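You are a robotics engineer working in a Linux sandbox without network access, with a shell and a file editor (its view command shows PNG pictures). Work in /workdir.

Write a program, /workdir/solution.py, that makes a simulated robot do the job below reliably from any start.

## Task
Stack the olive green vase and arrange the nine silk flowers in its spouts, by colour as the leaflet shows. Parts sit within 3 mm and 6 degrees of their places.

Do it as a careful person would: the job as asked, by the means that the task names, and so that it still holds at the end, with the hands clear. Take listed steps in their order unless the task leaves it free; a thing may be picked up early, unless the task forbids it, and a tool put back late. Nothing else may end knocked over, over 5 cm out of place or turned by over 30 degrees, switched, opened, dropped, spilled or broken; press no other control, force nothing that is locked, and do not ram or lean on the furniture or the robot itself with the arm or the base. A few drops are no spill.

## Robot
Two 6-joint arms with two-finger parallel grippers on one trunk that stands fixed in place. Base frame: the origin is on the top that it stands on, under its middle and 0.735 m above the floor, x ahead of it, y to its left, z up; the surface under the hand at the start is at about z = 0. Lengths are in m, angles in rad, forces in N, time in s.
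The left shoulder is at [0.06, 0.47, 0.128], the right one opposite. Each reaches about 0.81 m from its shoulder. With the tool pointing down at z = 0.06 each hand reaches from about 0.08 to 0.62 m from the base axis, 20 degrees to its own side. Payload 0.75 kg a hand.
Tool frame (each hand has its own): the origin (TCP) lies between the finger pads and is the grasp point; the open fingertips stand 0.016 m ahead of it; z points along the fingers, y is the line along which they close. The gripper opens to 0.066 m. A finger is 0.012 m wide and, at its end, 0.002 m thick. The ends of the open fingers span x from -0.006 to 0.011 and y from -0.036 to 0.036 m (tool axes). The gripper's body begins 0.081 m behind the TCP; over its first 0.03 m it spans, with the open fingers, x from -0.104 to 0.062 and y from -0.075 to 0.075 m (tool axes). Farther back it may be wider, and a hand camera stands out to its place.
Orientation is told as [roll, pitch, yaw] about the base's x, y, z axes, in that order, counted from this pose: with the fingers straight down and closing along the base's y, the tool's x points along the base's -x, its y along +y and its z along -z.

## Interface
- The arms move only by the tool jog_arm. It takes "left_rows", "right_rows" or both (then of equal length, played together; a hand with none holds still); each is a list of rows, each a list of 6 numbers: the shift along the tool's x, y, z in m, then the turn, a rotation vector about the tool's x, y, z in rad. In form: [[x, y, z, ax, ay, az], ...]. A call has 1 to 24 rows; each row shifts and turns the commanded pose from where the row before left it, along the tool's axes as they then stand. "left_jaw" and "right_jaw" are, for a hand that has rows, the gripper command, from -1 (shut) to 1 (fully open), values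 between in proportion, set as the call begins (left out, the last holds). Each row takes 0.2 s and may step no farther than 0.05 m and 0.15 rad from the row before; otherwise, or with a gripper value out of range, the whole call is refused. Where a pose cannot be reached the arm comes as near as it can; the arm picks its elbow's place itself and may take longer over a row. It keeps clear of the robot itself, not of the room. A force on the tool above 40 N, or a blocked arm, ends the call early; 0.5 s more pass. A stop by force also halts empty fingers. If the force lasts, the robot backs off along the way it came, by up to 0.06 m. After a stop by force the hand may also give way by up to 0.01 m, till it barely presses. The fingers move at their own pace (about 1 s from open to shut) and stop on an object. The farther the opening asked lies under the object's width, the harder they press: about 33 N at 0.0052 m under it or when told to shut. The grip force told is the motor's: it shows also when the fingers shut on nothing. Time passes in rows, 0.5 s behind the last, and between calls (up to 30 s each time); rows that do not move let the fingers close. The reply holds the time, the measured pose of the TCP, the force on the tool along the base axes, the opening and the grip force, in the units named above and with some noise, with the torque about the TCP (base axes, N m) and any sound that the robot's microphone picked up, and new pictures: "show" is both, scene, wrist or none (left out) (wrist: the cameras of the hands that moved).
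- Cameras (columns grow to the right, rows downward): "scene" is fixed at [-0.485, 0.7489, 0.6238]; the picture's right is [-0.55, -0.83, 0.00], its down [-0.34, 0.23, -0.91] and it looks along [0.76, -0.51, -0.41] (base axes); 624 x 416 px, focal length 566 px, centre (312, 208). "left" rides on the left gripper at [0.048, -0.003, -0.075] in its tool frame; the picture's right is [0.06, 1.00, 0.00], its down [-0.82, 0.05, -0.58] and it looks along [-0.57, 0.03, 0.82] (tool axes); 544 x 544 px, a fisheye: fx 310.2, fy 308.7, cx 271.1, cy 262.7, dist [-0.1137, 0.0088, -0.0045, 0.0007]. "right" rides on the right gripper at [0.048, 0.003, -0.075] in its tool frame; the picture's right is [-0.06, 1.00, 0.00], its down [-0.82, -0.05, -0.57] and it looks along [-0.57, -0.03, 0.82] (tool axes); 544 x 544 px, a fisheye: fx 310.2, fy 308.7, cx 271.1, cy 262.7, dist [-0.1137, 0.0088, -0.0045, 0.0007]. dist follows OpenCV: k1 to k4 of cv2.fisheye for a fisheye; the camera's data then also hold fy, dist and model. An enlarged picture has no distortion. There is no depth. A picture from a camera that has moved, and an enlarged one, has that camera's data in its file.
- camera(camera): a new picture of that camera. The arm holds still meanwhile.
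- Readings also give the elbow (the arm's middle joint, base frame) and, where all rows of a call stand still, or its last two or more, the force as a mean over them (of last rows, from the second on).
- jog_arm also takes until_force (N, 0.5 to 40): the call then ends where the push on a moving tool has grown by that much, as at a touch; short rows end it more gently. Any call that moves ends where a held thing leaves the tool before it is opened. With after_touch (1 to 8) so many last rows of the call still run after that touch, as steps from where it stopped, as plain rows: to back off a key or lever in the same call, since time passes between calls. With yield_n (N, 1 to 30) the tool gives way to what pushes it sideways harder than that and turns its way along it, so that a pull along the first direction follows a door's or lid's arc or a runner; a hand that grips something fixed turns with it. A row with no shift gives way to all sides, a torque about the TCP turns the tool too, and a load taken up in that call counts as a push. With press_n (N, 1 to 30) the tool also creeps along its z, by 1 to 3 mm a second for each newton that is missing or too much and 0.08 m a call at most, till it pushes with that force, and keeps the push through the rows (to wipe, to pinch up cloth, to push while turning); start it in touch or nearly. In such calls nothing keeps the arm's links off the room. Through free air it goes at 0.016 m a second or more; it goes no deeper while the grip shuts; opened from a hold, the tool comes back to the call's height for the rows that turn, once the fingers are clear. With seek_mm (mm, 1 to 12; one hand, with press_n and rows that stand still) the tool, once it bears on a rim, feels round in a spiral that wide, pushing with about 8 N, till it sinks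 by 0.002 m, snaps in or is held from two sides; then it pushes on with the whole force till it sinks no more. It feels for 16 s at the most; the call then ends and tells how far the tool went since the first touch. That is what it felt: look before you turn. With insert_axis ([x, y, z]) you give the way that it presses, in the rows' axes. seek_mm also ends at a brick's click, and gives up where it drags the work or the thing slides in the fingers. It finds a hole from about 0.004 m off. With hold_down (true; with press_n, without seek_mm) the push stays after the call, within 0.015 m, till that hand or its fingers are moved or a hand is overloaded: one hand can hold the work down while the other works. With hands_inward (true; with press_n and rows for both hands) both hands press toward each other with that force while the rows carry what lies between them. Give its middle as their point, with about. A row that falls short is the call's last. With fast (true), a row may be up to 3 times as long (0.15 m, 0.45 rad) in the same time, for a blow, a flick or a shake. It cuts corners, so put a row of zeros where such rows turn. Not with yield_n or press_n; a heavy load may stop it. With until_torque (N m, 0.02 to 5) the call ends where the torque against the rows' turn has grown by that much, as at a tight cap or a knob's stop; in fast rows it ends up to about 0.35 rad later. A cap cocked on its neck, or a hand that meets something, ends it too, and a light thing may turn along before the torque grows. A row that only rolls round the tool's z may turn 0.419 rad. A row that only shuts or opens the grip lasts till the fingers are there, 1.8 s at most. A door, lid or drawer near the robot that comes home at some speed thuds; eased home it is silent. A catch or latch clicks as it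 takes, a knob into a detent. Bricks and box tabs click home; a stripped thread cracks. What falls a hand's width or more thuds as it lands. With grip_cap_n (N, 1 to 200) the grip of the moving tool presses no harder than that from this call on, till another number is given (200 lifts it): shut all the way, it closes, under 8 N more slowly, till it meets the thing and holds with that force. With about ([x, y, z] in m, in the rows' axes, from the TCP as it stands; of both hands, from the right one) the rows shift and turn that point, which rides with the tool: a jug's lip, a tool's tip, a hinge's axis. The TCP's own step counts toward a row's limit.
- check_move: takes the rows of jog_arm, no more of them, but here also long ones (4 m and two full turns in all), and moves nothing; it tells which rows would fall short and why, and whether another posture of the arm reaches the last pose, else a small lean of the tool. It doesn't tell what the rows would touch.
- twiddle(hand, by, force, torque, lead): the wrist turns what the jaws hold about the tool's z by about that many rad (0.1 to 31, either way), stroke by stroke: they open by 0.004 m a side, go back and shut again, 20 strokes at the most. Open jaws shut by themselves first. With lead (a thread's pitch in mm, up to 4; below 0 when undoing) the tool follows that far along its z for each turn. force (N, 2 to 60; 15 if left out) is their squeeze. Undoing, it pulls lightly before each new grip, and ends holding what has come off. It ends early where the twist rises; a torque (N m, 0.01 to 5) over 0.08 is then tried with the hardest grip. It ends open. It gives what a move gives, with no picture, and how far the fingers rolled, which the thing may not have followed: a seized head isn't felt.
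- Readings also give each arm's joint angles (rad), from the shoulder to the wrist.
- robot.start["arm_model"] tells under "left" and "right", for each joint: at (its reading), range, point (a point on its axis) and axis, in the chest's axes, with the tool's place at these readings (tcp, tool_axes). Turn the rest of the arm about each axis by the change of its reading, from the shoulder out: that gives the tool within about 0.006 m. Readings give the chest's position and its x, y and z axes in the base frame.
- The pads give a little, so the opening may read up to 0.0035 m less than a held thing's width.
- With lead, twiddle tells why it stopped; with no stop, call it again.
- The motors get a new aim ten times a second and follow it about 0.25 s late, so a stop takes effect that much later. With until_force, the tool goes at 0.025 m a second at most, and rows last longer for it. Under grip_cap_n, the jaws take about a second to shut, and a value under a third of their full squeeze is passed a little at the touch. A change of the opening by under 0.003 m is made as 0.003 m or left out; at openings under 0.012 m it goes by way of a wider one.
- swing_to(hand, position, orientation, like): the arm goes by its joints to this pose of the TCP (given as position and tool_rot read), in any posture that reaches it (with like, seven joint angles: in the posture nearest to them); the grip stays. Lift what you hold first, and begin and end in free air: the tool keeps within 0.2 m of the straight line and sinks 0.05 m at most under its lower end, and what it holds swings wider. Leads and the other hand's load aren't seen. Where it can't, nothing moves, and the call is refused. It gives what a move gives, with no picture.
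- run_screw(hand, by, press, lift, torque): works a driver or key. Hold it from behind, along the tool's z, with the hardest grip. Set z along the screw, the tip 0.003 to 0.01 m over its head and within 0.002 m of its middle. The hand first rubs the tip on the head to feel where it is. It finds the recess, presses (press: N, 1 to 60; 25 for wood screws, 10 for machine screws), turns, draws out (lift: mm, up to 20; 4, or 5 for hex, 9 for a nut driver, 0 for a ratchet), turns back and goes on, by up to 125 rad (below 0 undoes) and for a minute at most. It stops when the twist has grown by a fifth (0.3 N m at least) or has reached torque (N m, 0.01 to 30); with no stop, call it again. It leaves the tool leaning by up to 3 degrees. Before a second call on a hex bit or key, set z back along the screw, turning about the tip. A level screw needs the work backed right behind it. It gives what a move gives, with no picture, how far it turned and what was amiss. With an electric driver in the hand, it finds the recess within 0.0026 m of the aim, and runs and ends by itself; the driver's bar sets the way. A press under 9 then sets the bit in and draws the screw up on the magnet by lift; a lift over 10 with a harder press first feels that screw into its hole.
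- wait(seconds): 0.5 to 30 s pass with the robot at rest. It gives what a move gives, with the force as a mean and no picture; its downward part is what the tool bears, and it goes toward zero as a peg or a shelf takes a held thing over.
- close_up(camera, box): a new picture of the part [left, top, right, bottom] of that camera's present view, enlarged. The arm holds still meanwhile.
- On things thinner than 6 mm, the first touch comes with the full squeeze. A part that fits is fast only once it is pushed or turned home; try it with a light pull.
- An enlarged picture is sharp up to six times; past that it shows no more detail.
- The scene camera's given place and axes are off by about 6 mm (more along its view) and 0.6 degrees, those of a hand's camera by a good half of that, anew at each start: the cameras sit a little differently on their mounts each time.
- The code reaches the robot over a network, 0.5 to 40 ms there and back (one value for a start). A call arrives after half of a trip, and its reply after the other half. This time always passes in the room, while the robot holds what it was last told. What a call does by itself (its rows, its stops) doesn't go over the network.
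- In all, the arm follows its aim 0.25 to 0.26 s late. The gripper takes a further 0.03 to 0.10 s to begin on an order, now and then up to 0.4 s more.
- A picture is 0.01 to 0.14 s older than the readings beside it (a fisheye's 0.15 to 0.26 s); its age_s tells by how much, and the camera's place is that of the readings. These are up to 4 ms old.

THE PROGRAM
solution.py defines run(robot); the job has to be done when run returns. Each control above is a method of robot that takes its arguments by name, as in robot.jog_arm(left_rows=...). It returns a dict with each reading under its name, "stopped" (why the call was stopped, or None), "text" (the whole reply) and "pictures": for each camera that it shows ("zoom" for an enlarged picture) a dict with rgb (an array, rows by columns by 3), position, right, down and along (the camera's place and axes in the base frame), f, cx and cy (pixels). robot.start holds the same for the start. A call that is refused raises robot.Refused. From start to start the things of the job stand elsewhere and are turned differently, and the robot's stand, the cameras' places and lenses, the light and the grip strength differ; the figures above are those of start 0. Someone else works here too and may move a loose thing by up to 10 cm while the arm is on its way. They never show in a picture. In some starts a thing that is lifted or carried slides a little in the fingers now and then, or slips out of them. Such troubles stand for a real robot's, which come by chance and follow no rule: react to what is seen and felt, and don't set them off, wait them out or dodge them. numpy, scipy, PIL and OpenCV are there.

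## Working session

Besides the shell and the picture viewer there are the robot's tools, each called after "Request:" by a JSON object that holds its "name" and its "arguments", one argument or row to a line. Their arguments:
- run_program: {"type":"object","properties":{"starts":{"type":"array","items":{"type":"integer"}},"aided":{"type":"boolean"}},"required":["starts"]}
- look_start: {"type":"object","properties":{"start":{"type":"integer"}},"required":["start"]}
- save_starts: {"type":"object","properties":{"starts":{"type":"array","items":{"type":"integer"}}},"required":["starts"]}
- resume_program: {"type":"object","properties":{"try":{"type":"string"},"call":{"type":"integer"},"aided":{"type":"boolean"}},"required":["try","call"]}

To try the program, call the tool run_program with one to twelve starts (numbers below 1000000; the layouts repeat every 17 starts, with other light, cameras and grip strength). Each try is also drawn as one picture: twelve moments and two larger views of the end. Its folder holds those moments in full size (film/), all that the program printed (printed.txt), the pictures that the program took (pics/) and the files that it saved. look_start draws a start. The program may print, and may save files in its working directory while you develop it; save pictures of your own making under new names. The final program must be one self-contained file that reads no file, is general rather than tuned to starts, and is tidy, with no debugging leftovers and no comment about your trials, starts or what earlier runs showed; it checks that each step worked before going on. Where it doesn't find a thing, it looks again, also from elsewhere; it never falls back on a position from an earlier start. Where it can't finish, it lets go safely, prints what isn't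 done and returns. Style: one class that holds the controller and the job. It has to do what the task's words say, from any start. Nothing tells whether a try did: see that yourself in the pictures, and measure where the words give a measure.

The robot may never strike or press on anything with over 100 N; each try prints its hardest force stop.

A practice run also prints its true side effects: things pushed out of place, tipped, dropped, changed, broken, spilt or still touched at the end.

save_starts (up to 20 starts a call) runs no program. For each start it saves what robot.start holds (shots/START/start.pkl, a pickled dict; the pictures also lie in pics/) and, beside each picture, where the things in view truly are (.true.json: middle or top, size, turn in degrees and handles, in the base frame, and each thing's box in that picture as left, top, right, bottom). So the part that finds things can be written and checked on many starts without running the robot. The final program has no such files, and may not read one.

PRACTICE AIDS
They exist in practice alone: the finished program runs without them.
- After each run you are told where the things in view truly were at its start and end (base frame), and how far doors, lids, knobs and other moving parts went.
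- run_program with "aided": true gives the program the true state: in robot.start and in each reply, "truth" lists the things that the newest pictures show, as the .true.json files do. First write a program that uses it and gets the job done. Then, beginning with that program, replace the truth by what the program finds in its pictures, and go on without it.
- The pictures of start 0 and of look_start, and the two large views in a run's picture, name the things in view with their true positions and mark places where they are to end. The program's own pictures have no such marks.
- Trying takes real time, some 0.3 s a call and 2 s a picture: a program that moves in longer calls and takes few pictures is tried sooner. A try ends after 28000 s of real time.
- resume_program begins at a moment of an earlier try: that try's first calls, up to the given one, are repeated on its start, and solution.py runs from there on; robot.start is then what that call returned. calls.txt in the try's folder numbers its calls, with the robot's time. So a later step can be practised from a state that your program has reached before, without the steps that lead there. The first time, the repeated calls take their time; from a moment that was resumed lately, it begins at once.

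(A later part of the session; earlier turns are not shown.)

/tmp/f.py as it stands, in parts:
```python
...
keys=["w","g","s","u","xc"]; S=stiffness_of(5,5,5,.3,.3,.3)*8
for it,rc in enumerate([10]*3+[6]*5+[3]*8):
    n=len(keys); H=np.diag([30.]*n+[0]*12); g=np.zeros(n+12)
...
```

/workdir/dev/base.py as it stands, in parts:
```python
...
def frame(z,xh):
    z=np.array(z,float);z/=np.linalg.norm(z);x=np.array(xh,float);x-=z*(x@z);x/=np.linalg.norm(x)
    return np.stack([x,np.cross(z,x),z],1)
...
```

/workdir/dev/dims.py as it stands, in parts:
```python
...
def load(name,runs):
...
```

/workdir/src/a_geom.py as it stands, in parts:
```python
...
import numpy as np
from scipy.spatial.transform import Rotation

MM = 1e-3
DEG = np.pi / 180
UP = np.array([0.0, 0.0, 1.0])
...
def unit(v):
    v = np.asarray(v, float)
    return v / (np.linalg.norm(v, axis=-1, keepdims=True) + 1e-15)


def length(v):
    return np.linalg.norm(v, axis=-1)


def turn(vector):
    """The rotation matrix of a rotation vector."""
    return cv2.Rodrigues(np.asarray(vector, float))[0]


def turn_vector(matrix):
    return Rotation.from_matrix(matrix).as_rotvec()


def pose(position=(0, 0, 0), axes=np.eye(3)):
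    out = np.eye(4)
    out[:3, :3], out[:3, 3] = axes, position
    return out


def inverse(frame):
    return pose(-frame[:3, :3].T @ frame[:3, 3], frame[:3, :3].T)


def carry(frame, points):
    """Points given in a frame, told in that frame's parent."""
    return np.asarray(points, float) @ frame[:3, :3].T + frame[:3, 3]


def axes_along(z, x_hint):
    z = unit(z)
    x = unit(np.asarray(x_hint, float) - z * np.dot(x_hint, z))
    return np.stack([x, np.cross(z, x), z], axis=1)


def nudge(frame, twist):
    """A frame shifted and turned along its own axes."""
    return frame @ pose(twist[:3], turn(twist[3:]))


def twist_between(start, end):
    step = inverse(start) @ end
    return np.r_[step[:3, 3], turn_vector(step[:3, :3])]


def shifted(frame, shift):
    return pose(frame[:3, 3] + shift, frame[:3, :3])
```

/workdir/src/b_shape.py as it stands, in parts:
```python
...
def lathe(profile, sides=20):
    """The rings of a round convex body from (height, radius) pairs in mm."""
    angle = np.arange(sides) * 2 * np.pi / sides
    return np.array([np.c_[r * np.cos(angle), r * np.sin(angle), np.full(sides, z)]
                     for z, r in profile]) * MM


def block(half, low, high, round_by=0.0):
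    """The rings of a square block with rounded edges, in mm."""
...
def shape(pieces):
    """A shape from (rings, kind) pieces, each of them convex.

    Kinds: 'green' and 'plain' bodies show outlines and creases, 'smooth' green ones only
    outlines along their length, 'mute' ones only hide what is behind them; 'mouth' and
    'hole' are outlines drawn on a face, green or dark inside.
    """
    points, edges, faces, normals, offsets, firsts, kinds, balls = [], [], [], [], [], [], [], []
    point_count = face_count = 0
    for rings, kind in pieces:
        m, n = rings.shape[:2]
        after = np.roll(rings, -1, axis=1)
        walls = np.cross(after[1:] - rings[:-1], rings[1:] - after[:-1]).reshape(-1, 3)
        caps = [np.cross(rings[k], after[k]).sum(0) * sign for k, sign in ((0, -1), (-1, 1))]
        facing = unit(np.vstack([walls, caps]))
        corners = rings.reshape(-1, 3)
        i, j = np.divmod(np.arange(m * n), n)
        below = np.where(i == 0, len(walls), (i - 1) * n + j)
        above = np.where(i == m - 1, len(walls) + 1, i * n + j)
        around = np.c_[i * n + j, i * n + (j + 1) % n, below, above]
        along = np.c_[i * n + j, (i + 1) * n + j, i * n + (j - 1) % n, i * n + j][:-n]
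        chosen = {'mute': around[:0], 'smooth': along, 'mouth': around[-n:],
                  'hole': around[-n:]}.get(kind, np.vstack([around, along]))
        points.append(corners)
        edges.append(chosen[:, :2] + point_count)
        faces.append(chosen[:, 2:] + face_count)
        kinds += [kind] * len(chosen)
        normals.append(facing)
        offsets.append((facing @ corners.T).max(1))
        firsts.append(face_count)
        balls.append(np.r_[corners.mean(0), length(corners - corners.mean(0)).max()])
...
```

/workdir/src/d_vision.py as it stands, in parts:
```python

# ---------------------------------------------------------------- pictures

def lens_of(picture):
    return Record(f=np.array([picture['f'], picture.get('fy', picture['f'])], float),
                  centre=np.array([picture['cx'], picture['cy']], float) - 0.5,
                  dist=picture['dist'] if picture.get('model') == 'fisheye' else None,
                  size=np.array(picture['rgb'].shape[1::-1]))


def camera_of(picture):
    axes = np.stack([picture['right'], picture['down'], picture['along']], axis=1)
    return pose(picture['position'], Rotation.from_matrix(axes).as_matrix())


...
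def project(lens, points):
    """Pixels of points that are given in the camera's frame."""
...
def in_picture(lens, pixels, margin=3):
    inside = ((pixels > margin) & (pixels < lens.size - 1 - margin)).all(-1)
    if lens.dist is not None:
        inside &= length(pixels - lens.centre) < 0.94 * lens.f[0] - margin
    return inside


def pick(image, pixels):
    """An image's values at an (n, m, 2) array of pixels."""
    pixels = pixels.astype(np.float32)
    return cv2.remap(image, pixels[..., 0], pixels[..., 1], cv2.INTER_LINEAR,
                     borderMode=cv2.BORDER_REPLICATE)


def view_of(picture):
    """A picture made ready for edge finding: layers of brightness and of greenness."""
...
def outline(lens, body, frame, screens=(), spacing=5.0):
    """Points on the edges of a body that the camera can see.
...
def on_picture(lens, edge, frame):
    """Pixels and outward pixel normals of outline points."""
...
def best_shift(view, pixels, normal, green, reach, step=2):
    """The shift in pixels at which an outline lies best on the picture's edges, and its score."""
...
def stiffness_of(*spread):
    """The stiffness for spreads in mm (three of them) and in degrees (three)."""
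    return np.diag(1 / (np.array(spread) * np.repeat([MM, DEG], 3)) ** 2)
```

View /tmp/m.png

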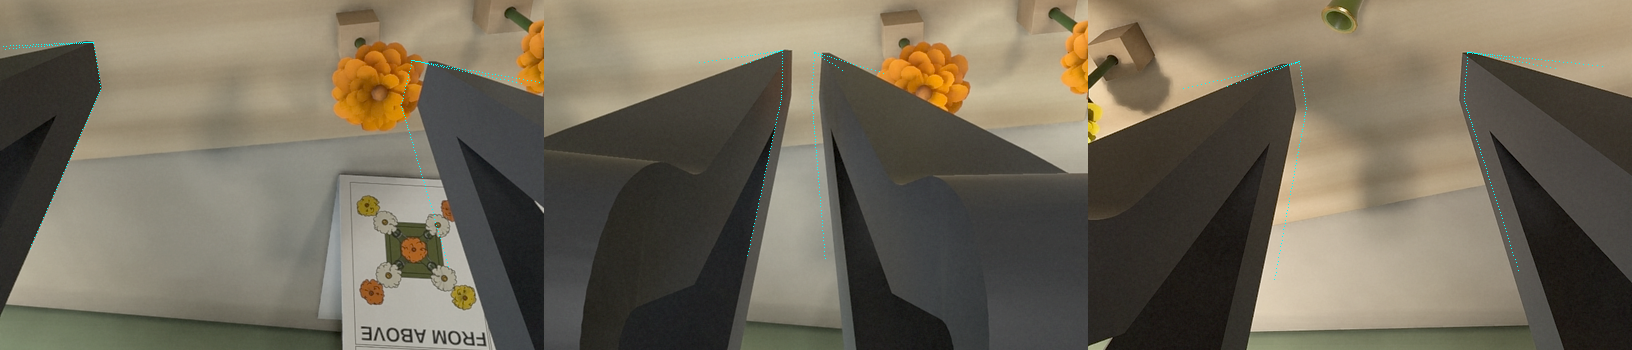

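```bash
cd /workdir; sed -i 's/^P=dict(w=5.3.*/P=dict(w=5.28,g=0,t=0.2,xc=-15,xd=14.4,s=2.5,u=18.2)/; s/^keys=\[.*"xc"\];/keys=["w","g","s","u","xc","xd"];/' /tmp/f.py; sed -i 's/enumerate(\[10\]\*3/enumerate([14]*4+[10]*3/' /tmp/f.py;  python3 /tmp/f.py
```

```text
{'w': 5.2, 'g': -0.09, 't': 0.2, 'xc': -15.54, 'xd': 14.35, 's': 3.57, 'u': 18.48}
[-2.8  2.8  2. ] [-0.   0.  -0.1]
[-4.  -2.2  6.7] [ 0.  -0.3  0.1]
[[ 1.3 -1.7 -3.  -3.8 -6.6 -3.6  0.6 -4.6  0.7  0.4  0.9 -1.9 -0.7 -2.8 -3.9 -1.5 -1.3  1.3 -1.6 -2.8 -5.5 -5.9  3.7 -4.7 -1.9 -1.8  2.8 -0.6 -1.5 -4.3 -2.3 -1.6 -2.4  1.7]
 [ 1.9 -1.8  2.9 -2.7  0.1 -1.1  1.   0.1 -3.9  2.4  0.3  1.5  0.3  2.9  3.4 -3.2  2.8 -1.5 -1.5 -3.3 -3.5 -3.7 -1.   4.7  1.9 -2.2 -0.5 -3.1 -3.5  0.  -2.  -1.4 -1.4 -1. ]
 [ 0.3  4.7  2.5  7.1 -0.3  2.9 -0.7  4.8 -2.8 -1.   3.5 -1.3  1.9  3.  -1.7 -0.5  3.5  0.5  2.9  0.3 -0.5  4.5 -2.2 -0.6  1.2  2.2  0.4 -2.5  0.2  2.   0.  -2.3  1.9 -6.6]
 [ 5.7  9.8  9.2  9.8  5.6  8.8  9.5  9.7  9.6  8.6  6.9  9.8  9.6  9.5  9.1  9.8  9.6  9.5  7.   9.9  9.8  9.6  9.7  9.7  9.8  9.   9.3  9.   9.6  9.8  5.6  9.7  9.7  9.1]]
[-1.7 -0.5  0.8  9. ] [2.4 2.3 2.7 1.2]
```

View /tmp/m.png

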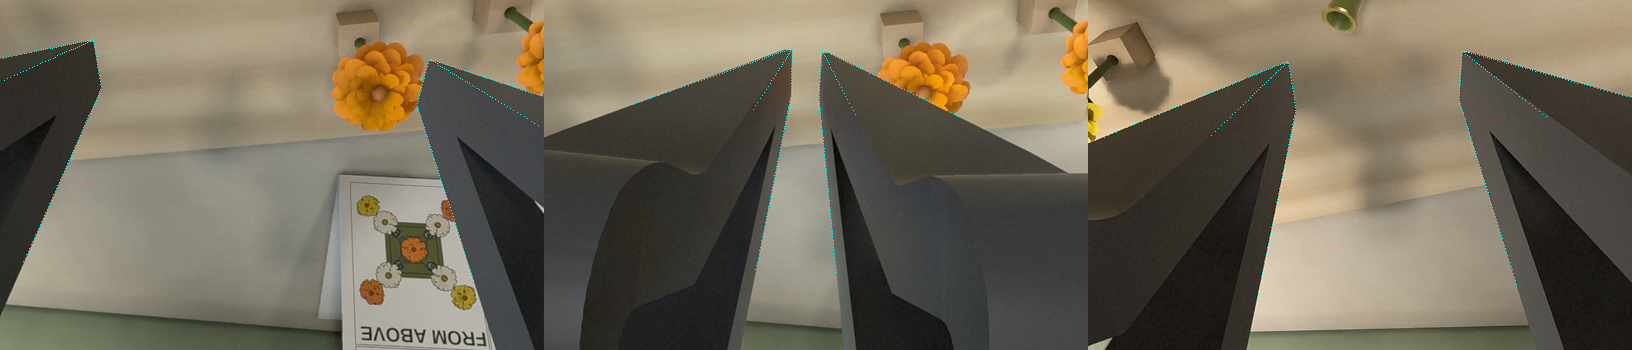

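```bash
cd /workdir
cat > src/c_parts.py <<'EOF'


def spout_frames(reach, height, lean):
    """The four mouths of a part, with z pointing out of each; mm and degrees."""
    outs = [turn(UP * (45 + 90 * k) * DEG)[:, 0] for k in range(4)]
    return [pose((out * reach + UP * height) * MM,
                 axes_along(out * np.sin(lean * DEG) + UP * np.cos(lean * DEG), out))
            for out in outs]


def spout(mouth, size):
    pieces = [([(-size, 8.0), (-10, 6.7)], 'smooth'), ([(-10, 6.7), (-1.2, 8.7)], 'smooth'),
              ([(-1.2, 9.3), (-0.1, 9.3)], 'mute'), ([(-0.1, 7.35), (0, 7.35)], 'mouth')]
    return [(carry(mouth, lathe(profile)), kind) for profile, kind in pieces]


def placed(frame, pieces):
    return [(carry(frame, rings), kind) for rings, kind in pieces]


def beads(start, end, radius, count):
    """A row of balls (x, y, z, radius) that stands in for a thing when clearance is checked."""
    return np.c_[np.linspace(start, end, count), np.full(count, radius)] * MM


def spout_beads(mouths):
    return np.vstack([beads(m[:3, 3] / MM - 2 * m[:3, 2], m[:3, 3] / MM - 42 * m[:3, 2], 10, 5)
                      for m in mouths])


def part(pieces, balls, **facts):
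    return Record(pieces=pieces, shape=shape(pieces), balls=np.vstack(balls), **facts)


def fingers(opening):
    """The ends of both fingers in the tool's frame."""
    pieces = []
    for side in (1, -1):
        rings = np.array([[[x1, y1, z], [x0, y1, z], [x0, y0, z], [x1, y0, z]]
                          for z, x0, x1, y0, y1 in ((-20, -13.8, 16.05, 3.57, 18.5),
                                                    (16, -1.0, 9.4, -0.09, 0.2))]) * MM
        rings[..., 1] = side * (rings[..., 1] + opening / 2)
        pieces.append((rings[:, ::side], 'open'))
    return shape(pieces)


def hand_beads(opening):
    """Balls that cover the fingers, the rail, both camera brackets and the wrist."""
    half = opening / MM / 2
    rows = [beads((0, -62, -92), (0, 62, -92), 27, 6), beads((54, 0, -88), (54, 0, -88), 20, 1),
            beads((-90, 0, -112), (-50, 0, -122), 29, 2), beads((0, 0, -125), (0, 0, -205), 38, 3)]
    for side in (1, -1):
        for z, x0, x1, y, radius, count in ((12, 3.5, 3.5, 1.5, 5.5, 1), (3, -1, 7, 4, 5.5, 2),
                                            (-8, -4, 8, 7, 7, 2), (-22, -7, 9, 11, 10, 2),
                                            (-40, -13, 14, 15, 14, 2), (-60, -14, 16, 17, 17, 2)):
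            rows.append(beads((x0, side * (half + y), z), (x1, side * (half + y), z), radius, count))
    return np.vstack(rows)


BOARD_TOP = 10 * MM
BASE_MOUTHS = spout_frames(79.3, 93.3, 35.6)
TIER_MOUTHS = spout_frames(44.8, 91.2, 24.4)
NECK_MOUTH = pose(UP * 74 * MM)
TIER_SEAT = pose(UP * 57.1 * MM)    # the tier's foot in the base's frame
NECK_SEAT = pose(UP * 57.5 * MM)    # the neck's foot in the tier's frame

BASE = part([(block(53.4, 0, 13.4, 2.5), 'green'), (block(45.6, 12.8, 55.3, 7.5), 'green'),
             (block(46.1, 24.5, 26.3, 0.85), 'plain'), (block(25.6, 53, 70.9), 'green'),
             (block(17.3, 70.9, 70.95), 'hole')] + sum((spout(m, 55) for m in BASE_MOUTHS), []),
            [beads((x, -33, z), (x, 33, z), 25, 3) for x in (-33, 0, 33) for z in (10, 38)]
            + [beads((0, 0, 45), (0, 0, 45), 36, 1), spout_beads(BASE_MOUTHS)],
            name='vase base', middle=50 * MM, square=True)
TIER = part([(block(17, 0, 15), 'green'), (block(25.3, 13.7, 52.1, 3.4), 'green'),
             (block(26.15, 22.25, 24.05, 0.85), 'plain'),
             (lathe([(50, 15.45), (71.65, 15.45)], 28), 'green'),
             (lathe([(71.65, 10.4), (71.7, 10.4)], 28), 'hole')]
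            + sum((spout(m, 50) for m in TIER_MOUTHS), []),
            [beads((x, -12, z), (x, 12, z), 18, 2) for x in (-12, 12) for z in (17, 40)]
            + [beads((0, 0, 60), (0, 0, 60), 18, 1), spout_beads(TIER_MOUTHS)],
            name='vase tier', middle=50 * MM, square=True)
NECK = part([(lathe([(14.2, 16.27), (27.4, 16.27), (38.1, 8.0)], 28), 'green'),
             (lathe([(0, 10), (14.5, 10)], 28), 'green')] + spout(NECK_MOUTH, 42),
            [beads((0, 0, 10), (0, 0, 23), 17, 2), spout_beads([NECK_MOUTH])],
            name='vase neck', middle=35 * MM, square=False)
FLOWER = part([(lathe([(0, 2.0), (1, 2.75)]), 'green'), (lathe([(1, 2.75), (71, 2.75)]), 'smooth'),
               (lathe([(71, 2.75), (78, 5.85)]), 'smooth'),
               (lathe([(78, 5.9), (92, 15), (104, 22), (113, 17)], 12), 'mute')],
              [beads((0, 0, 3), (0, 0, 78), 5, 9), beads((0, 0, 103), (0, 0, 103), 23, 1)],
              name='flower', middle=60 * MM, square=False)
FLOWER_HOLDER = part([(block(13, 0, 30), 'plain')], [beads((0, 0, 8), (0, 0, 19), 18, 2)])
NECK_HOLDER = part([(block(18.6, 0, 15), 'plain')], [beads((0, 0, 0), (0, 0, 0), 26, 1)])
HEAD_HEIGHT = 109 * MM
STAND = np.vstack([beads((0, 0, 25), (0, 0, 25), 62, 1), beads((0, 0, 80), (-200, 0, 600), 45, 12)])


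# ---------------------------------------------------------------- arm kinematics

def chain_of(start, name):
    """An arm's axes, joint places and tool pose with all six joints at zero."""
    model = start['arm_model'][name]
    real = [k for k, (low, high) in enumerate(model['range']) if high > low]
    chest = pose(start['chest position'], np.array(start['chest axes']).T)
    tool = pose(model['tcp'], Rotation.from_matrix(np.array(model['tool_axes']).T).as_matrix())
    chain = Record(real=real, limits=np.array(model['range'])[real], tool=chest @ tool,
                   axes=unit(np.array(model['axis'])[real] @ chest[:3, :3].T),
                   points=carry(chest, np.array(model['point'])[real]))
    links = link_frames(chain, -np.array(model['at'])[real])
    chain.axes = np.einsum('kij,kj->ki', links[:, :3, :3], chain.axes)
    chain.points = np.array([carry(link, point) for link, point in zip(links, chain.points)])
    chain.tool = links[5] @ chain.tool
    return chain


def link_frames(chain, angles):
    """How each link is moved from its zero place; angles may be a stack of postures."""
    angles = np.asarray(angles, float)
    out = np.zeros(angles.shape + (4, 4))
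    spin = Rotation.from_rotvec((angles[..., None] * chain.axes).reshape(-1, 3)).as_matrix()
    out[..., :3, :3] = spin.reshape(angles.shape + (3, 3))
    out[..., :3, 3] = chain.points - np.einsum('...kij,kj->...ki', out[..., :3, :3], chain.points)
    out[..., 3, 3] = 1
    for k in range(1, 6):
        out[..., k, :, :] = out[..., k - 1, :, :] @ out[..., k, :, :]
    return out


def tool_at(chain, angles):
    return link_frames(chain, angles)[..., 5, :, :] @ chain.tool


def jacobian(chain, angles, point):
    """Rates of a point that rides with the tool, and of the tool's turn, in base axes."""
    links = link_frames(chain, angles)
    axes = np.einsum('kij,kj->ki', links[:, :3, :3], chain.axes)
    places = np.einsum('kij,kj->ki', links[:, :3, :3], chain.points) + links[:, :3, 3]
    return np.vstack([np.cross(axes, point - places).T, axes.T])


def angle_about(axis, start, end):
    start, end = start - axis * (axis @ start), end - axis * (axis @ end)
    return np.arctan2(axis @ np.cross(start, end), start @ end)


def wrapped(angle):
    return (angle + np.pi) % (2 * np.pi) - np.pi


def solve_arm(chain, tool):
    """The elbow-up posture with a bent-down wrist that gives a tool pose, or None."""
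    shoulder, elbow, wrist = chain.points[[1, 2, 4]]
    axes = chain.axes
    move = tool @ inverse(chain.tool)
    target = carry(move, wrist) - shoulder
    upper, fore = elbow - shoulder, wrist - elbow
    cosine = (target @ target - upper @ upper - fore @ fore) / (2 * length(upper) * length(fore))
    if abs(cosine) > 1:
        return None
    bent = wrapped(np.arccos(cosine) - angle_about(axes[2], upper, fore))
    swing = angle_about(axes[0], np.cross(axes[1], UP), target)
    lean = angle_about(axes[1], upper + turn(axes[2] * bent) @ fore,
                       turn(-axes[0] * swing) @ target)
    rest = (turn(axes[0] * swing) @ turn(axes[1] * lean) @ turn(axes[2] * bent)).T @ move[:3, :3]
    last = rest @ axes[5]
    roll = angle_about(axes[3], np.cross(axes[4], axes[3]), last)
    pitch = angle_about(axes[4], axes[5], turn(-axes[3] * roll) @ last)
    rest = (turn(axes[3] * roll) @ turn(axes[4] * pitch)).T @ rest
    return np.array([swing, lean, bent, roll, pitch, angle_about(axes[5], axes[4], rest @ axes[4])])
EOF
python3 - <<'EOF'
s=open('/workdir/src/b_shape.py').read()
s=s.replace("""'hole': around[-n:]}.get""","""'hole': around[-n:], 'open': np.vstack([around[n:], along])}.get""")
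s=s.replace("""outlines along their length, 'mute' ones only hide what is behind them; 'mouth' and
    'hole' are outlines drawn on a face, green or dark inside.""","""outlines along their length, 'open' ones go on past their first ring, 'mute' ones only
    hide what is behind them; 'mouth' and 'hole' are outlines drawn on a face, green or dark
    inside.""")
open('/workdir/src/b_shape.py','w').write(s)
EOF
cat > /tmp/k.py <<'EOF'
import pickle,time
exec(''.join(open('/workdir/src/'+f).read() for f in('a_geom.py','b_shape.py','c_parts.py','d_vision.py')))
np.set_printoptions(precision=3,suppress=True,linewidth=200)
st=pickle.load(open('/workdir/shots/1/start.pkl','rb'))
for h in('left','right'):
    c=chain_of(st,h); print(c.axes.round(3).tolist(),c.points.round(4).tolist(),c.tool[:3,3])
    q=np.array(st[h+'_joint angles'])[c.real]; print(tool_at(c,q)[:3,3],st[h+'_position'])
    t=time.time()
    for _ in range(4):
        qq=q+np.random.uniform(-.5,.5,6)*[1,1,1,4,1,3]; print((solve_arm(c,tool_at(c,qq))-qq)*1e3)
    print(time.time()-t)
EOF
python3 /tmp/k.py
```

```text
[[0.0, 0.0, -1.0], [0.0, 1.0, 0.0], [0.0, 1.0, 0.0], [-0.0, -0.0, -1.0], [0.0, 1.0, -0.0], [-0.0, 0.0, -1.0]] [[0.0599, 0.4699, 0.0801], [0.0599, 0.4699, 0.1281], [0.1195, 0.4699, 0.4282], [0.1195, 0.4699, 0.6281], [0.1195, 0.4699, 0.7281], [0.1195, 0.4699, 0.8329]] [0.119 0.47  0.928]
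[0.318 0.157 0.271] [0.3176, 0.1567, 0.2711]
[-0.071  0.018 -0.005 -0.019  0.009 -0.046]
[-0.035 -0.004  0.002  0.035  0.005 -0.015]
[-0.157  0.026  0.103  0.128  0.13  -0.161]
[0.073 0.038 0.204 0.091 0.166 0.205]
0.0015995502471923828
[[0.0, 0.0, 1.0], [0.0, 1.0, 0.0], [0.0, 1.0, 0.0], [0.0, -0.0, 1.0], [0.0, 1.0, -0.0], [0.0, 0.0, 1.0]] [[0.0599, -0.4701, 0.0801], [0.0599, -0.4701, 0.1281], [0.1195, -0.4701, 0.4282], [0.1195, -0.4701, 0.6281], [0.1195, -0.4701, 0.7281], [0.1195, -0.4701, 0.8328]] [ 0.119 -0.47   0.928]
[ 0.285 -0.057  0.269] [0.2846, -0.0564, 0.2697]
[ 0.054  0.006 -0.177  0.044  0.005  0.183]
[-0.047  0.345 -1.244 -0.061 -0.186  0.882]
[ 0.057  0.17  -0.523  0.221 -0.059  0.422]
[ 0.045 -0.124 -0.162  0.047 -0.039  0.292]
0.001399993896484375
```

```bash
cd /workdir; sed -i 's/^from scipy.spatial.transform import Rotation/from scipy.optimize import least_squares, linear_sum_assignment\nfrom scipy.spatial.transform import Rotation/' src/a_geom.py
cat >> src/d_vision.py <<'EOF'


# ---------------------------------------------------------------- first sight of things

MAP_CELL = 2 * MM
MAP_GRID = np.stack(np.meshgrid(np.arange(0.0, 0.66, MAP_CELL), np.arange(-0.54, 0.54, MAP_CELL),
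                                indexing='ij'), axis=-1)


def colour_maps(view, height):
    """Masks of the kit's colours, laid out on a level plane at a height."""
    points = carry(inverse(view.camera), np.dstack([MAP_GRID, np.full(MAP_GRID.shape[:2], height)]))
    pixels = project(view.lens, points)
    seen = in_picture(view.lens, pixels) & (points[..., 2] > 0.02)
    red, green, blue = np.moveaxis(pick(view.soft, pixels), -1, 0)
    warm, deep = red - green, green - blue
    yellow = (warm > 0.02) & (warm < 0.45) & (deep > 1.15) & (green > 4.0)
    masks = {'yellow': yellow,
             'orange': (warm >= 0.45) & (warm + deep > 1.45) & (red > 3.8),
             'white': (np.abs(warm) < 0.2) & (np.abs(deep) < 0.32) & (green > 4.4),
             'green': (0.35 * deep - warm > 0.1) & ~yellow}
    return {name: (mask & seen).astype(np.float32) for name, mask in masks.items()}


def share_within(mask, outer, inner=-1.0):
    """For each cell, the share of a mask that lies in a ring around it; radii in mm."""
    cells = np.arange(-int(outer * MM / MAP_CELL), int(outer * MM / MAP_CELL) + 1) * MAP_CELL / MM
    radius = np.hypot(*np.meshgrid(cells, cells))
    ring = ((radius <= outer) & (radius > inner)).astype(np.float32)
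    return cv2.filter2D(mask, -1, ring / ring.sum())


def peaks(score, least, apart, most=12):
    """The places of a map's highest points, with their scores."""
    score, found = score.copy(), []
    while len(found) < most and score.max() >= least:
        place = MAP_GRID[np.unravel_index(score.argmax(), score.shape)]
        found.append((place, score.max()))
        score[length(MAP_GRID - place) < apart] = -1
    return found


def flower_heads(view, height):
    """(colour, place) of what looks like a flower's head at a height."""
    maps = colour_maps(view, height)
    petals = maps['yellow'] + maps['orange']
    marigold = share_within(petals, 19) - 0.5 * share_within(petals, 34, 26)
    daisy = np.minimum(share_within(petals, 4), share_within(maps['white'], 17, 9))
    heads = [('white', place) for place, _ in peaks(daisy, 0.45, 35 * MM)]
    for place, _ in peaks(marigold, 0.6, 35 * MM):
        near = length(MAP_GRID - place) < 19 * MM
        heads.append((max(('yellow', 'orange'), key=lambda name: maps[name][near].sum()), place))
    return heads


def upright(place, yaw=0.0, height=BOARD_TOP):
    return pose([place[0], place[1], height], turn(UP * yaw))


def yaw_of(frame):
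    return np.arctan2(frame[1, 0], frame[0, 0])


def best_fit(view, body, guesses, stiffness, screens=(), reach=20 * MM, keep=2):
    """The best fit of a body among guessed poses in the base frame, or None.

    reach is how far the guesses may be off across the line of sight.
    """
    into = inverse(view.camera)
    screens = [(screen, into @ place) for screen, place in screens]
    ranked = []
    for guess in guesses:
        frame = into @ guess
        edge = outline(view.lens, body, frame, screens)
        if len(edge.points) >= 12:
            pixels, normal = on_picture(view.lens, edge, frame)
            search = min(view.lens.f[0] * reach / np.median(carry(frame, edge.points)[:, 2]), 90)
            step = 2 if search < 50 else 3
            ranked.append((best_shift(view, pixels, normal, edge.green, search, step)[1],
                           frame, search))
    ranked.sort(key=lambda entry: -entry[0])
    fits = [track(view, body, frame, stiffness, screens, search)
            for _, frame, search in ranked[:keep]]
    if not fits:
        return None
    fit = max(fits, key=lambda fit: fit.match)
    fit.place = view.camera @ fit.frame
    return fit
EOF
cat > src/e_ctrl.py <<'EOF'


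# ---------------------------------------------------------------- the controller and the job

# How far each joint's command runs ahead of the joint, by friction, before the joint moves.
JOINT_PLAY = np.array([3, 18, 8, 4, 5, 3]) * 1e-3
# How far each joint's true angle may lie from its reading.
OFFSET_SPREAD = np.array([1.0, 0.7, 0.7, 3.0, 1.0, 3.0]) * DEG
FULL_OPENING = 66 * MM
TOOL_DOWN = np.diag([-1.0, 1.0, -1.0])


class Florist:
    """Stacks the vase and arranges the flowers, steering by the hands' cameras."""

    class Setback(Exception):
        """A step did not work out and has to be tried anew."""

    def __init__(self, robot):
        self.robot = robot
        self.arms = [self.new_arm(robot.start, name) for name in ('left', 'right')]
        self.read(robot.start)
        for arm in self.arms:
            arm.command = arm.angles.copy()
            arm.aim = tool_at(arm.chain, arm.angles)
            arm.mount = inverse(arm.aim) @ camera_of(robot.start['pictures'][arm.name])
        self.base = self.tier = self.neck = None
        self.flowers, self.holders, self.views = [], [], []

    @staticmethod
    def new_arm(start, name):
        return Record(name=name, chain=chain_of(start, name), offset=np.zeros(6), load=None,
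                      lens=lens_of(start['pictures'][name]), side=1 if name == 'left' else -1,
                      play=np.array([-JOINT_PLAY, JOINT_PLAY]))

    # ------------------------------------------------------------ readings and motion

    def read(self, reply):
        """Take in a reply; the finer reading of the tool's pose sharpens the joint angles."""
        self.stopped = reply.get('stopped')
        for arm in self.arms:
            angles = np.array(reply[arm.name + '_joint angles'])[arm.chain.real]
            told = Rotation.from_euler('xyz', reply[arm.name + '_tool_rot']).as_matrix() @ TOOL_DOWN
            tool = tool_at(arm.chain, angles)
            miss = np.r_[reply[arm.name + '_position'] - tool[:3, 3],
                         turn_vector(told @ tool[:3, :3].T), np.zeros(6)]
            rates = np.vstack([jacobian(arm.chain, angles, tool[:3, 3]), np.eye(6)])
            weight = np.repeat([1 / 0.1, 1 / 0.5, 1 / 0.8], [3, 3, 6])
            arm.angles = angles + np.linalg.lstsq(rates * weight[:, None], miss * weight)[0]
            arm.opening = reply[arm.name + '_opening']
            arm.grip = reply[arm.name + '_grasp_force']

    @staticmethod
    def posture(arm):
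        """The true joint angles, as well as they are known."""
        return arm.angles + arm.offset

    def tool(self, arm):
        return tool_at(arm.chain, self.posture(arm))

    def send(self, arm, commands, opening=None, **options):
        """Play joint commands as rows; a stop raises a setback."""
        rows, aim = [], arm.aim
        for start, end in zip([arm.command, *commands], commands):
            whole = twist_between(aim, tool_at(arm.chain, end))
            count = int(max(length(whole[:3]) / 0.042, length(whole[3:]) / 0.13)) + 1
            for target in tool_at(arm.chain, np.linspace(start, end, count + 1)[1:]):
                rows.append(twist_between(aim, target).tolist())
                aim = target
        if opening is not None:
            options[arm.name + '_jaw'] = float(np.clip(2 * opening / FULL_OPENING - 1, -1, 1))
        size = -(-len(rows) // -(-len(rows) // 24))
        for first in range(0, len(rows), size):
            self.read(self.robot.jog_arm(**{arm.name + '_rows': rows[first:first + size]}, **options))
            if self.stopped:
                arm.command = arm.angles.copy()
                arm.aim = tool_at(arm.chain, arm.angles)
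                raise self.Setback(f'the {arm.name} arm was stopped: {self.stopped}')
        arm.command, arm.aim = np.array(commands[-1]), aim

    def follow(self, arm, postures, learn=0.6, **options):
        """Move through postures, leading each joint by its play, and learn that play."""
        path = np.vstack([arm.angles, np.array(postures) - arm.offset])
        push, heading, mark, commands = arm.command - arm.angles, np.zeros(6), path[0], []
        for here, there in zip(path, path[1:]):
            ahead = np.where(np.abs(there - mark) > 0.6e-3, there - mark, path[-1] - mark)
            moves = np.abs(ahead) > 0.6e-3
            heading = np.where(moves, np.sign(ahead), heading)
            mark = np.where(np.abs(there - mark) > 0.6e-3, there, mark)
            wanted = np.where(moves, np.where(heading > 0, arm.play[1], arm.play[0]), push)
            if not commands and np.abs(wanted - push).max() > 6e-3:
                commands.append(here + push + 0.85 * (wanted - push))
            push = wanted
            commands.append(np.where(heading == 0, arm.command, there + push))
        self.send(arm, commands + commands[-1:], **options)
        miss = np.clip(path[-1] - arm.angles, -0.01, 0.01) * learn * (heading != 0)
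        arm.play += miss * np.where([heading < 0, heading > 0], 1.0, 0.4)
        arm.play = np.clip(arm.play, [-2.2 * JOINT_PLAY - 0.008, -0.008 + 0.3 * JOINT_PLAY],
                           [0.008 - 0.3 * JOINT_PLAY, 2.2 * JOINT_PLAY + 0.008])

    def line(self, arm, start, end, step):
        """The postures along a straight way of the tool, or None if it is out of reach."""
        whole = twist_between(start, end)
        count = int(max(length(whole[:3]) / step, length(whole[3:]) / (6 * step))) + 1
        postures = [solve_arm(arm.chain, nudge(start, whole * k / count))
                    for k in range(1, count + 1)]
        return None if any(posture is None for posture in postures) else np.array(postures)

    def glide(self, arm, target, step=5 * MM, point=(0, 0, 0), within=None, **options):
        """Move the tool along a straight line; with within, trim till a point of it is there."""
        postures = self.line(arm, self.tool(arm), target, step)
        if postures is None or np.abs(postures[0] - self.posture(arm)).max() > 0.5:
            raise self.Setback(f'the {arm.name} arm cannot reach its aim')
        self.follow(arm, postures, **options)
        for _ in range(4 if within else 0):
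            posture = self.posture(arm)
            here = carry(self.tool(arm), point)
            miss = carry(target, point) - here
            if length(miss) < within:
                break
            posture[:3] += np.linalg.solve(jacobian(arm.chain, posture, here)[:3, :3], miss)
            self.follow(arm, [posture])

    def set_jaws(self, arm, opening, rows=2, **options):
        self.send(arm, [arm.command] * rows, opening, **options)

    # ------------------------------------------------------------ keeping clear

    def things(self):
        return [thing for thing in (self.base, self.tier, self.neck, *self.flowers) if thing]

    def arm_beads(self, arm, postures, opening, load=None):
        """Centres and radii of balls that cover an arm and its load, for a stack of postures."""
        links = link_frames(arm.chain, postures)
        hand = hand_beads(opening)
        if load:
            hand = np.vstack([hand, np.c_[carry(load.frame, load.part.balls[:, :3]),
                                          load.part.balls[:, 3]]])
        shoulder, elbow, wrist = arm.chain.points[[1, 2, 4]] / MM
        groups = [(links[:, 5] @ arm.chain.tool, hand), (links[:, 2], beads(elbow, wrist, 38, 8)),
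                  (links[:, 1], beads(shoulder, elbow, 50, 6))]
        centres = [balls[:, :3] @ frames[:, :3, :3].transpose(0, 2, 1) + frames[:, None, :3, 3]
                   for frames, balls in groups]
        return np.concatenate(centres, axis=1), np.hstack([balls[:, 3] for _, balls in groups])

    def obstacles(self, arm, ignore=(), other_arm=True):
        held = [other.load.thing for other in self.arms if other.load]
        balls = [STAND] + [np.c_[carry(thing.frame, thing.part.balls[:, :3]), thing.part.balls[:, 3]]
                           for thing in self.things() + self.holders
                           if not any(thing is other for other in (*ignore, *held))]
        for other in self.arms:
            if other is not arm and other_arm:
                centres, radii = self.arm_beads(other, [self.posture(other)], other.opening, other.load)
                balls.append(np.c_[centres[0], radii + 15 * MM])
        return np.vstack(balls)

    def clearance(self, arm, postures, obstacles, opening, load=None):
        """The least gap in each posture to obstacles, the table and what stands behind the kit."""
        centres, radii = self.arm_beads(arm, postures, opening, load)
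        gaps = []
        for balls in centres:
            apart = (balls ** 2).sum(1)[:, None] + (obstacles[:, :3] ** 2).sum(1)
            apart = np.sqrt(np.maximum(apart - 2 * balls @ obstacles[:, :3].T, 0))
            gaps.append((apart - obstacles[:, 3] - radii[:, None]).min())
        gaps = np.minimum(gaps, (centres[..., 2] - radii).min(1) - BOARD_TOP)
        if self.holders:
            ahead = turn(UP * wrapped(4 * yaw_of(self.holders[0].frame)) / 4)[:, 0]
            edge = max(holder.frame[:3, 3] @ ahead for holder in self.holders) + 0.10
            free = np.maximum(edge - centres @ ahead, centres[..., 2] - 0.28) - radii
            gaps = np.minimum(gaps, free.min(1))
        return gaps

    @staticmethod
    def ease(arm, postures):
        """How far postures keep from the joints' limits, a straight elbow and a straight wrist."""
        postures = np.atleast_2d(postures)
        low, high = arm.chain.limits.T
        return np.minimum(np.minimum(postures - low, high - postures).min(1) - 0.1,
                          np.minimum(postures[:, 4] - 0.3, postures[:, 2] - 0.55)).min()

    @staticmethod
    def spread_out(arm, corners, step):
        """Postures along straight stretches in joint space, about a step of the hand apart."""
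        reach = np.array([0.5, 0.5, 0.4, 0.25, 0.25, 0.2])
        return np.vstack([np.linspace(a, b, int(length((b - a) * reach) / step) + 2)[1:]
                          for a, b in zip(corners, corners[1:])])

    def raised(self, arm, posture):
        """A posture and others with the hand lifted and drawn toward the shoulder."""
        tool = tool_at(arm.chain, posture)
        home = unit((arm.chain.points[1] - tool[:3, 3]) * [1, 1, 0])
        moves = [UP * lift + home * back + tool[:3, 2] * -out for lift, back, out in
                 ((0.07, 0, 0), (0.14, 0, 0), (0.02, 0, 0.07), (0.1, 0, 0.06), (0.21, 0.05, 0))]
        found = [solve_arm(arm.chain, shifted(tool, move)) for move in moves]
        return [posture] + [other for other in found if other is not None
                            and self.ease(arm, other) > -0.12 and np.abs(other - posture).max() < 1.6]

    def route(self, arm, goal, opening):
        """The corners of a short way to a posture that keeps clear of everything, or None."""
        start, obstacles = self.posture(arm), self.obstacles(arm)
        ends = self.clearance(arm, [start, goal], obstacles, opening, arm.load)
        checked = {}

        def free(a, b):
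            key = (a.tobytes(), b.tobytes())
            if key not in checked:
                postures = self.spread_out(arm, [a, b], 12 * MM)
                places = tool_at(arm.chain, postures)[:, :3, 3]
                needed = np.full(len(postures), 25 * MM)
                for end, gap in zip((start, goal), ends):
                    away = length(places - tool_at(arm.chain, end)[:3, 3])
                    needed = np.minimum(needed, min(gap, 15 * MM) - 2 * MM + 0.12 * away)
                checked[key] = (self.clearance(arm, postures, obstacles, opening, arm.load)
                                >= needed).all()
            return checked[key]

        high = solve_arm(arm.chain, pose([0.22, arm.side * 0.24, 0.35], axes_along(
            [0.4, -0.5 * arm.side, -0.75], -UP)))
        ways = [[start, first, *middle, last, goal] for first in self.raised(arm, start)
                for last in self.raised(arm, goal) for middle in ([], [high])]
        ways = [[a for a, b in zip(way, way[1:] + [None]) if a is not b] for way in ways]
        ways.sort(key=lambda way: len(self.spread_out(arm, way, 10 * MM)))
        return next((way for way in ways if all(free(a, b) for a, b in zip(way, way[1:]))), None)

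    def travel(self, arm, target, opening=None):
        """Go to a tool pose by a clear way, with the other arm out of it."""
        goal = solve_arm(arm.chain, target)
        if goal is None:
            raise self.Setback(f'the {arm.name} arm cannot reach its aim')
        way = self.route(arm, goal, max(arm.opening, opening or 0))
        if way is None:
            raise self.Setback(f'the {arm.name} arm finds no clear way')
        postures = self.spread_out(arm, way, 2 * MM)
        share = np.linspace(0, 1, len(postures) // 14 + 4)[1:]
        share = 0.45 * share + 0.55 * share ** 2 * (3 - 2 * share)
        self.follow(arm, postures[np.round(share * (len(postures) - 1)).astype(int)],
                    learn=0.3, opening=opening)
        if np.abs(self.posture(arm) - goal).max() > 0.12:
            raise self.Setback(f'the {arm.name} arm did not arrive')

    def park(self, arm):
        rest = pose([0.24, arm.side * 0.33, 0.3], axes_along([0.3, -0.25 * arm.side, -1], -UP))
        if length(self.tool(arm)[:3, 3] - rest[:3, 3]) > 30 * MM:
            self.travel(arm, rest)

    def make_room(self, arm):
        for other in self.arms:
            if other is not arm:
                self.park(other)
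EOF
cat > src/f_see.py <<'EOF'

    # ------------------------------------------------------------ looking

    def camera(self, arm):
        return self.tool(arm) @ arm.mount

    def look(self, arm, points=None, margin=16):
        """A picture from a hand, enlarged around points of the base frame if any are given."""
        if points is None:
            picture = self.robot.camera(camera=arm.name)['pictures'][arm.name]
        else:
            seen = carry(inverse(self.camera(arm)), points)
            pixels = project(arm.lens, seen[unit(seen)[:, 2] > min(0.62, unit(seen)[:, 2].max() - 0.1)])
            low = np.clip(pixels.min(0) - margin, 8, arm.lens.size - 108)
            high = np.clip(pixels.max(0) + margin, low + 100, arm.lens.size - 8)
            box = [int(value) for value in (*low, *high)]
            picture = self.robot.close_up(camera=arm.name, box=box)['pictures']['zoom']
        view = view_of(picture)
        view.camera, view.arm, view.angles = self.camera(arm), arm, arm.angles.copy()
        view.opening = arm.opening
        return view

    def screens(self, view, ignore=()):
        """What may hide things in a view, as (shape, pose in the base frame) pairs."""
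        held = [arm.load.thing for arm in self.arms if arm.load]
        found = [(thing.part.shape, thing.frame) for thing in self.things()
                 if not any(thing is other for other in (*ignore, *held))]
        if view.arm:
            tool, load = view.camera @ inverse(view.arm.mount), view.arm.load
            found.append((fingers(view.opening, whole=True), tool))
            if load and not any(load.thing is other for other in ignore):
                found.append((load.part.shape, tool @ load.frame))
        return found

    def viewpoint(self, arm, target, swing, dip, distance):
        """The tool pose that shows a point between and ahead of the fingers.

        The line of sight is swung from the shoulder's direction and dips by these degrees.
        """
        level = turn(UP * swing * DEG) @ unit((target - arm.chain.points[1]) * [1, 1, 0])
        sight = level * np.cos(dip * DEG) - UP * np.sin(dip * DEG)
        axes = axes_along(sight, -UP) @ turn([0, 0.3, 0])
        return pose(target - sight * distance - axes @ arm.mount[:3, 3], axes)

    def go_and_see(self, arm, target, swing, dip, distance):
        """Bring a hand's camera to a viewpoint above the kit; False if it cannot get there."""
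        tool = self.viewpoint(arm, np.asarray(target, float), swing, dip, distance)
        posture = solve_arm(arm.chain, tool)
        if posture is None or self.ease(arm, posture) < 0 or tool[2, 3] < 0.18:
            return False
        self.make_room(arm)
        if self.clearance(arm, [posture], self.obstacles(arm), FULL_OPENING, arm.load)[0] < 20 * MM:
            return False
        try:
            self.travel(arm, tool)
        except self.Setback:
            return False
        return True

    def fit_camera(self, arm):
        """Find where the camera sits on its hand from the sight of the fingertips."""
        tips = carry(self.tool(arm), [[x, y, 0.016] for x in (0.016, -0.02) for y in (-0.05, 0.05)])
        view = self.look(arm, tips)
        guesses = [shifted(inverse(arm.mount), UP * depth * MM) for depth in (-8, -4, 0, 4, 8)]
        fit = max((track(view, fingers(arm.opening), guess, stiffness_of(5, 5, 5, 0.1, 0.1, 0.1),
                         search=45, reaches=(14, 9, 6, 4, 3, 2.5)) for guess in guesses),
                  key=lambda fit: fit.match)
        if fit.match > getattr(arm, 'mount_match', 0):
            arm.mount, arm.mount_match = inverse(fit.frame), fit.match

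    def find_part(self, view, part, slack=1.0):
        """Search a view for a part of the vase standing on the board; a fit or None."""
        others = [thing for thing in (self.base, self.tier, self.neck) if thing]
        size = np.ptp(part.shape.points[:, 0]) / MM
        green = share_within(colour_maps(view, BOARD_TOP + part.middle)['green'], 0.36 * size)
        for thing in others:
            green[length(MAP_GRID - thing.frame[:2, 3]) < thing.part.shape.points[:, 0].max()] = 0
        yaws = np.arange(0, 90, 15 if part.square else 90) * DEG
        guesses = [upright(place, yaw) for place, _ in peaks(green, 0.35, 0.5 * size * MM, 6)
                   for yaw in yaws]
        tilt = 1 + 2 * slack
        fit = best_fit(view, part.shape, guesses, stiffness_of(25, 25, 3 + 9 * slack, tilt, tilt, 10),
                       self.screens(view), reach=25 * MM, keep=4)
        return fit if fit and fit.match > 0.62 and fit.count > 0.45 * size else None

    def sweep(self, arms=None):
        """Look over the work area from ever more viewpoints, giving a view from each."""
        for x, y, swing, dip in ((0.3, 0.08, 0, 62), (0.3, 0.27, -40, 58), (0.4, 0.2, 15, 50),
                                 (0.18, 0.15, 0, 70), (0.45, 0.0, 0, 55), (0.33, 0.36, 0, 72),
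                                 (0.3, 0.1, -45, 50), (0.3, 0.1, 45, 50)):
            for arm in arms or self.arms:
                if self.go_and_see(arm, [x, arm.side * y, 0.05], -arm.side * swing, dip, 0.33):
                    yield self.look(arm)

    def calibrate(self):
        """Find the base, view it from many postures, and fit the joints' offsets to that."""
        for arm in self.arms:
            self.fit_camera(arm)
        fit = next(filter(None, (self.find_part(view, BASE) for view in self.sweep())), None)
        if not fit:
            raise self.Setback('the vase base was not found')
        self.base = Record(part=BASE, frame=upright(fit.place[:3, 3], yaw_of(fit.place)))
        sightings = []
        for arm in self.arms:
            for swing, dip in ((0, 62), (-50, 42), (-15, 36), (25, 38), (55, 52)):
                middle = carry(self.base.frame, UP * BASE.middle)
                if not self.go_and_see(arm, middle, arm.side * swing, dip, 0.265):
                    continue
                if arm.mount_match < 0.9:
                    self.fit_camera(arm)
                view = self.look(arm, carry(self.base.frame, BASE.shape.points), margin=28)
                fit = best_fit(view, BASE.shape, self.turned(self.base.frame, (0, -6, 6)),
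                               stiffness_of(15, 15, 12, 3, 3, 5), self.screens(view, [self.base]),
                               reach=35 * MM)
                if fit and fit.match > 0.65:
                    sightings.append((arm, view.angles, fit.frame))
                    self.fit_offsets(sightings)
        if min(sum(seen[0] is arm for seen in sightings) for arm in self.arms) < 2:
            raise self.Setback('the vase base was not seen well enough')

    @staticmethod
    def turned(frame, degrees):
        return [nudge(frame, [0, 0, 0, 0, 0, angle * DEG]) for angle in degrees]

    def fit_offsets(self, sightings):
        """Fit the joints' offsets and the base's place to all sightings of the base."""
        def misses(values):
            base = upright(values[12:14], values[15], values[14])
            out = [values[:12] / np.tile(OFFSET_SPREAD, 2), [(values[14] - BOARD_TOP) / MM]]
            for arm, angles, frame in sightings:
                offset = values[:6] if arm is self.arms[0] else values[6:12]
                out.append(twist_between(tool_at(arm.chain, angles + offset),
                                         base @ inverse(arm.mount @ frame))
                           / np.repeat([1.5 * MM, 0.5 * DEG], 3))
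            return np.hstack(out)

        start = np.r_[self.arms[0].offset, self.arms[1].offset, self.base.frame[:3, 3],
                      yaw_of(self.base.frame)]
        values = least_squares(misses, start, loss='soft_l1', f_scale=2, x_scale=0.01, ftol=1e-4).x
        self.arms[0].offset, self.arms[1].offset = values[:6], values[6:12]
        self.base.frame = upright(values[12:14], values[15])

    def note_flowers(self, view):
        """Add the flowers in a view whose heads stand on stems in holders."""
        yaws = [yaw_of(self.holders[0].frame)] if self.holders else np.arange(0, 90, 15) * DEG
        for colour, place in flower_heads(view, BOARD_TOP + HEAD_HEIGHT):
            if any(length(thing.frame[:2, 3] - place) < 40 * MM for thing in self.things()):
                continue
            fit = best_fit(view, HELD_FLOWER, [upright(place, yaw) for yaw in yaws],
                           stiffness_of(6, 6, 1.5, 0.4, 0.4, 8), self.screens(view), reach=9 * MM)
            if fit and fit.match > 0.6 and fit.count >= 20:
                frame = upright(fit.place[:3, 3], yaw_of(fit.place))
                holder = Record(part=FLOWER_HOLDER, frame=frame)
                self.holders.append(holder)
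                self.flowers.append(Record(part=FLOWER, frame=frame, colour=colour, holder=holder,
                                           done=False))

    def survey(self):
        """Find the tier, the neck and the nine flowers."""
        for view in self.sweep():
            self.note_flowers(view)
            for name, part in (('tier', TIER), ('neck', NECK)):
                fit = None if getattr(self, name) else self.find_part(view, part, slack=0)
                if fit:
                    frame = upright(fit.place[:3, 3], yaw_of(fit.place))
                    setattr(self, name, Record(part=part, frame=frame, holder=None, done=False))
            if self.tier and self.neck and len(self.flowers) >= 9:
                return
EOF
python3 - <<'EOF'
s=open('/workdir/src/c_parts.py').read()
s=s.replace('''def fingers(opening):
    """The ends of both fingers in the tool's frame."""
    pieces = []
    for side in (1, -1):
        rings = np.array([[[x1, y1, z], [x0, y1, z], [x0, y0, z], [x1, y0, z]]
                          for z, x0, x1, y0, y1 in ((-20, -13.8, 16.05, 3.57, 18.5),
                                                    (16, -1.0, 9.4, -0.09, 0.2))]) * MM
''','''def fingers(opening, whole=False):
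    """Both fingers in the tool's frame: their ends, or the whole of them."""
    root = (-56, -26.6, 22.7, 7.2, 36.8) if whole else (-20, -13.8, 16.05, 3.57, 18.5)
    pieces = []
    for side in (1, -1):
        rings = np.array([[[x1, y1, z], [x0, y1, z], [x0, y0, z], [x1, y0, z]]
                          for z, x0, x1, y0, y1 in (root, (16, -1.0, 9.4, -0.09, 0.2))]) * MM
''')
s=s.replace("HEAD_HEIGHT =","HELD_FLOWER = shape(FLOWER.pieces + FLOWER_HOLDER.pieces)\nHEAD_HEIGHT =")
open('/workdir/src/c_parts.py','w').write(s)
EOF
cat > dev/hooks.py <<'EOF'


# ======== development hooks (not part of the final program)
import pickle, time, os
np.set_printoptions(precision=1, suppress=True, linewidth=220)
LOG = open('log.txt', 'w')
T0 = time.time()
CALLS = [0]
VIEWS = []
def log(*a):
    print('%4d %4.0fs' % (CALLS[0], time.time() - T0), *a, file=LOG, flush=True)
class Spy:
    def __init__(s, r): s._r = r; s.start = r.start; s.Refused = r.Refused; s.last = r.start
    def __getattr__(s, n):
        f = getattr(s._r, n)
        def call(**k):
            CALLS[0] += 1
            r = f(**k)
            if 'time' in r: s.last = r
            if r.get('stopped'): log('STOPPED', n, r['stopped'])
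            return r
        return call
_track = track
def track(view, body, frame, stiffness, screens=(), search=0, **k):
    fit = _track(view, body, frame, stiffness, screens, search, **k)
    if hasattr(view, 'fits'): view.fits.append((body, frame, fit.frame, fit.match, fit.count, screens, stiffness))
    return fit
def flush_views():
    os.makedirs('v', exist_ok=True)
    for v in VIEWS:
        im = (255 * (v.rgb[..., ::-1] / 255.) ** 0.7).astype(np.uint8).copy()
        best = {}
        for f in v.fits:
            key = (len(f[0].points), tuple(np.round(f[2][:3, 3] / 0.05)))
            if key not in best or f[3] > best[key][3]: best[key] = f
        for k, (body, f0, f1, m, n, screens, _) in enumerate(best.values()):
            e = outline(v.lens, body, f1, screens, 3)
            px, _ = on_picture(v.lens, e, f1)
            for p, g in zip(px, e.green): im[int(round(p[1])), int(round(p[0]))] = (255, 0, 255) if g else (255, 255, 0)
            if len(px): cv2.putText(im, '%.2f' % m, tuple(np.clip(px.mean(0), 12, 500).astype(int)), 0, 0.45, (0, 255, 255), 1)
        cv2.putText(im, '%d %s' % (v.call, v.arm.name if v.arm else 'scene'), (4, 14), 0, 0.5, (0, 255, 255), 1)
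        cv2.imwrite('v/%04d.jpg' % v.call, im, [cv2.IMWRITE_JPEG_QUALITY, 92])
        pickle.dump(dict(rgb=cv2.imencode('.png', v.rgb)[1], lens=v.lens, camera=v.camera, opening=v.opening, arm=v.arm and v.arm.name, mount=v.arm and v.arm.mount,
                         fits=[(len(f[0].points),) + f[1:5] + f[6:] for f in v.fits]), open('v/%04d.pkl' % v.call, 'wb'))
    VIEWS.clear()
class Dev(Florist):
    def look(self, *a, **k):
        flush_views()
        v = super().look(*a, **k); v.fits = []; v.call = CALLS[0]; VIEWS.append(v)
        return v
    def follow(self, arm, postures, **k):
        q0 = self.posture(arm)
        super().follow(arm, postures, **k)
        e = twist_between(tool_at(arm.chain, postures[-1]), self.tool(arm))
        log('  move', arm.name[0], len(postures), 'd%.0f' % (length(tool_at(arm.chain, q0)[:3, 3] - self.tool(arm)[:3, 3]) * 1e3), 'err', e[:3] * 1e3, 'dq', (postures[-1] - q0) * 1e3, 'qerr', (self.posture(arm) - postures[-1]) * 1e3, 'F', self.robot.last[arm.name + '_wrist_force'], 'o%.1f' % (arm.opening * 1e3))
def show(f):
    return '%s yaw %.1f tilt %.1f' % (f[:3, 3] * 1e3, yaw_of(f) / DEG, np.arccos(min(1, f[2, 2])) / DEG)
EOF
cat > dev/t1.py <<'EOF'
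def run(robot):
    f = Dev(Spy(robot))
    try:
        f.calibrate()
        for a in f.arms: log('CAL', a.name, a.offset / DEG, a.mount[:3, 3] * 1e3, round(a.mount_match, 2))
        f.survey()
        for t in f.things(): log('THING', t.part.name, getattr(t, 'colour', ''), show(t.frame))
    finally:
        flush_views()
EOF
cat > mk.sh <<'EOF'
#!/bin/bash
# mk.sh [dev tail]: builds solution.py
cd /workdir
if [ -n "$1" ]; then cat src/[a-y]_*.py dev/hooks.py dev/$1 > solution.py; else cat src/[a-z]_*.py > solution.py; fi
python3 -m py_compile solution.py && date
EOF
chmod +x mk.sh; ./mk.sh t1.py
```

```text
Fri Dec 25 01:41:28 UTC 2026
```

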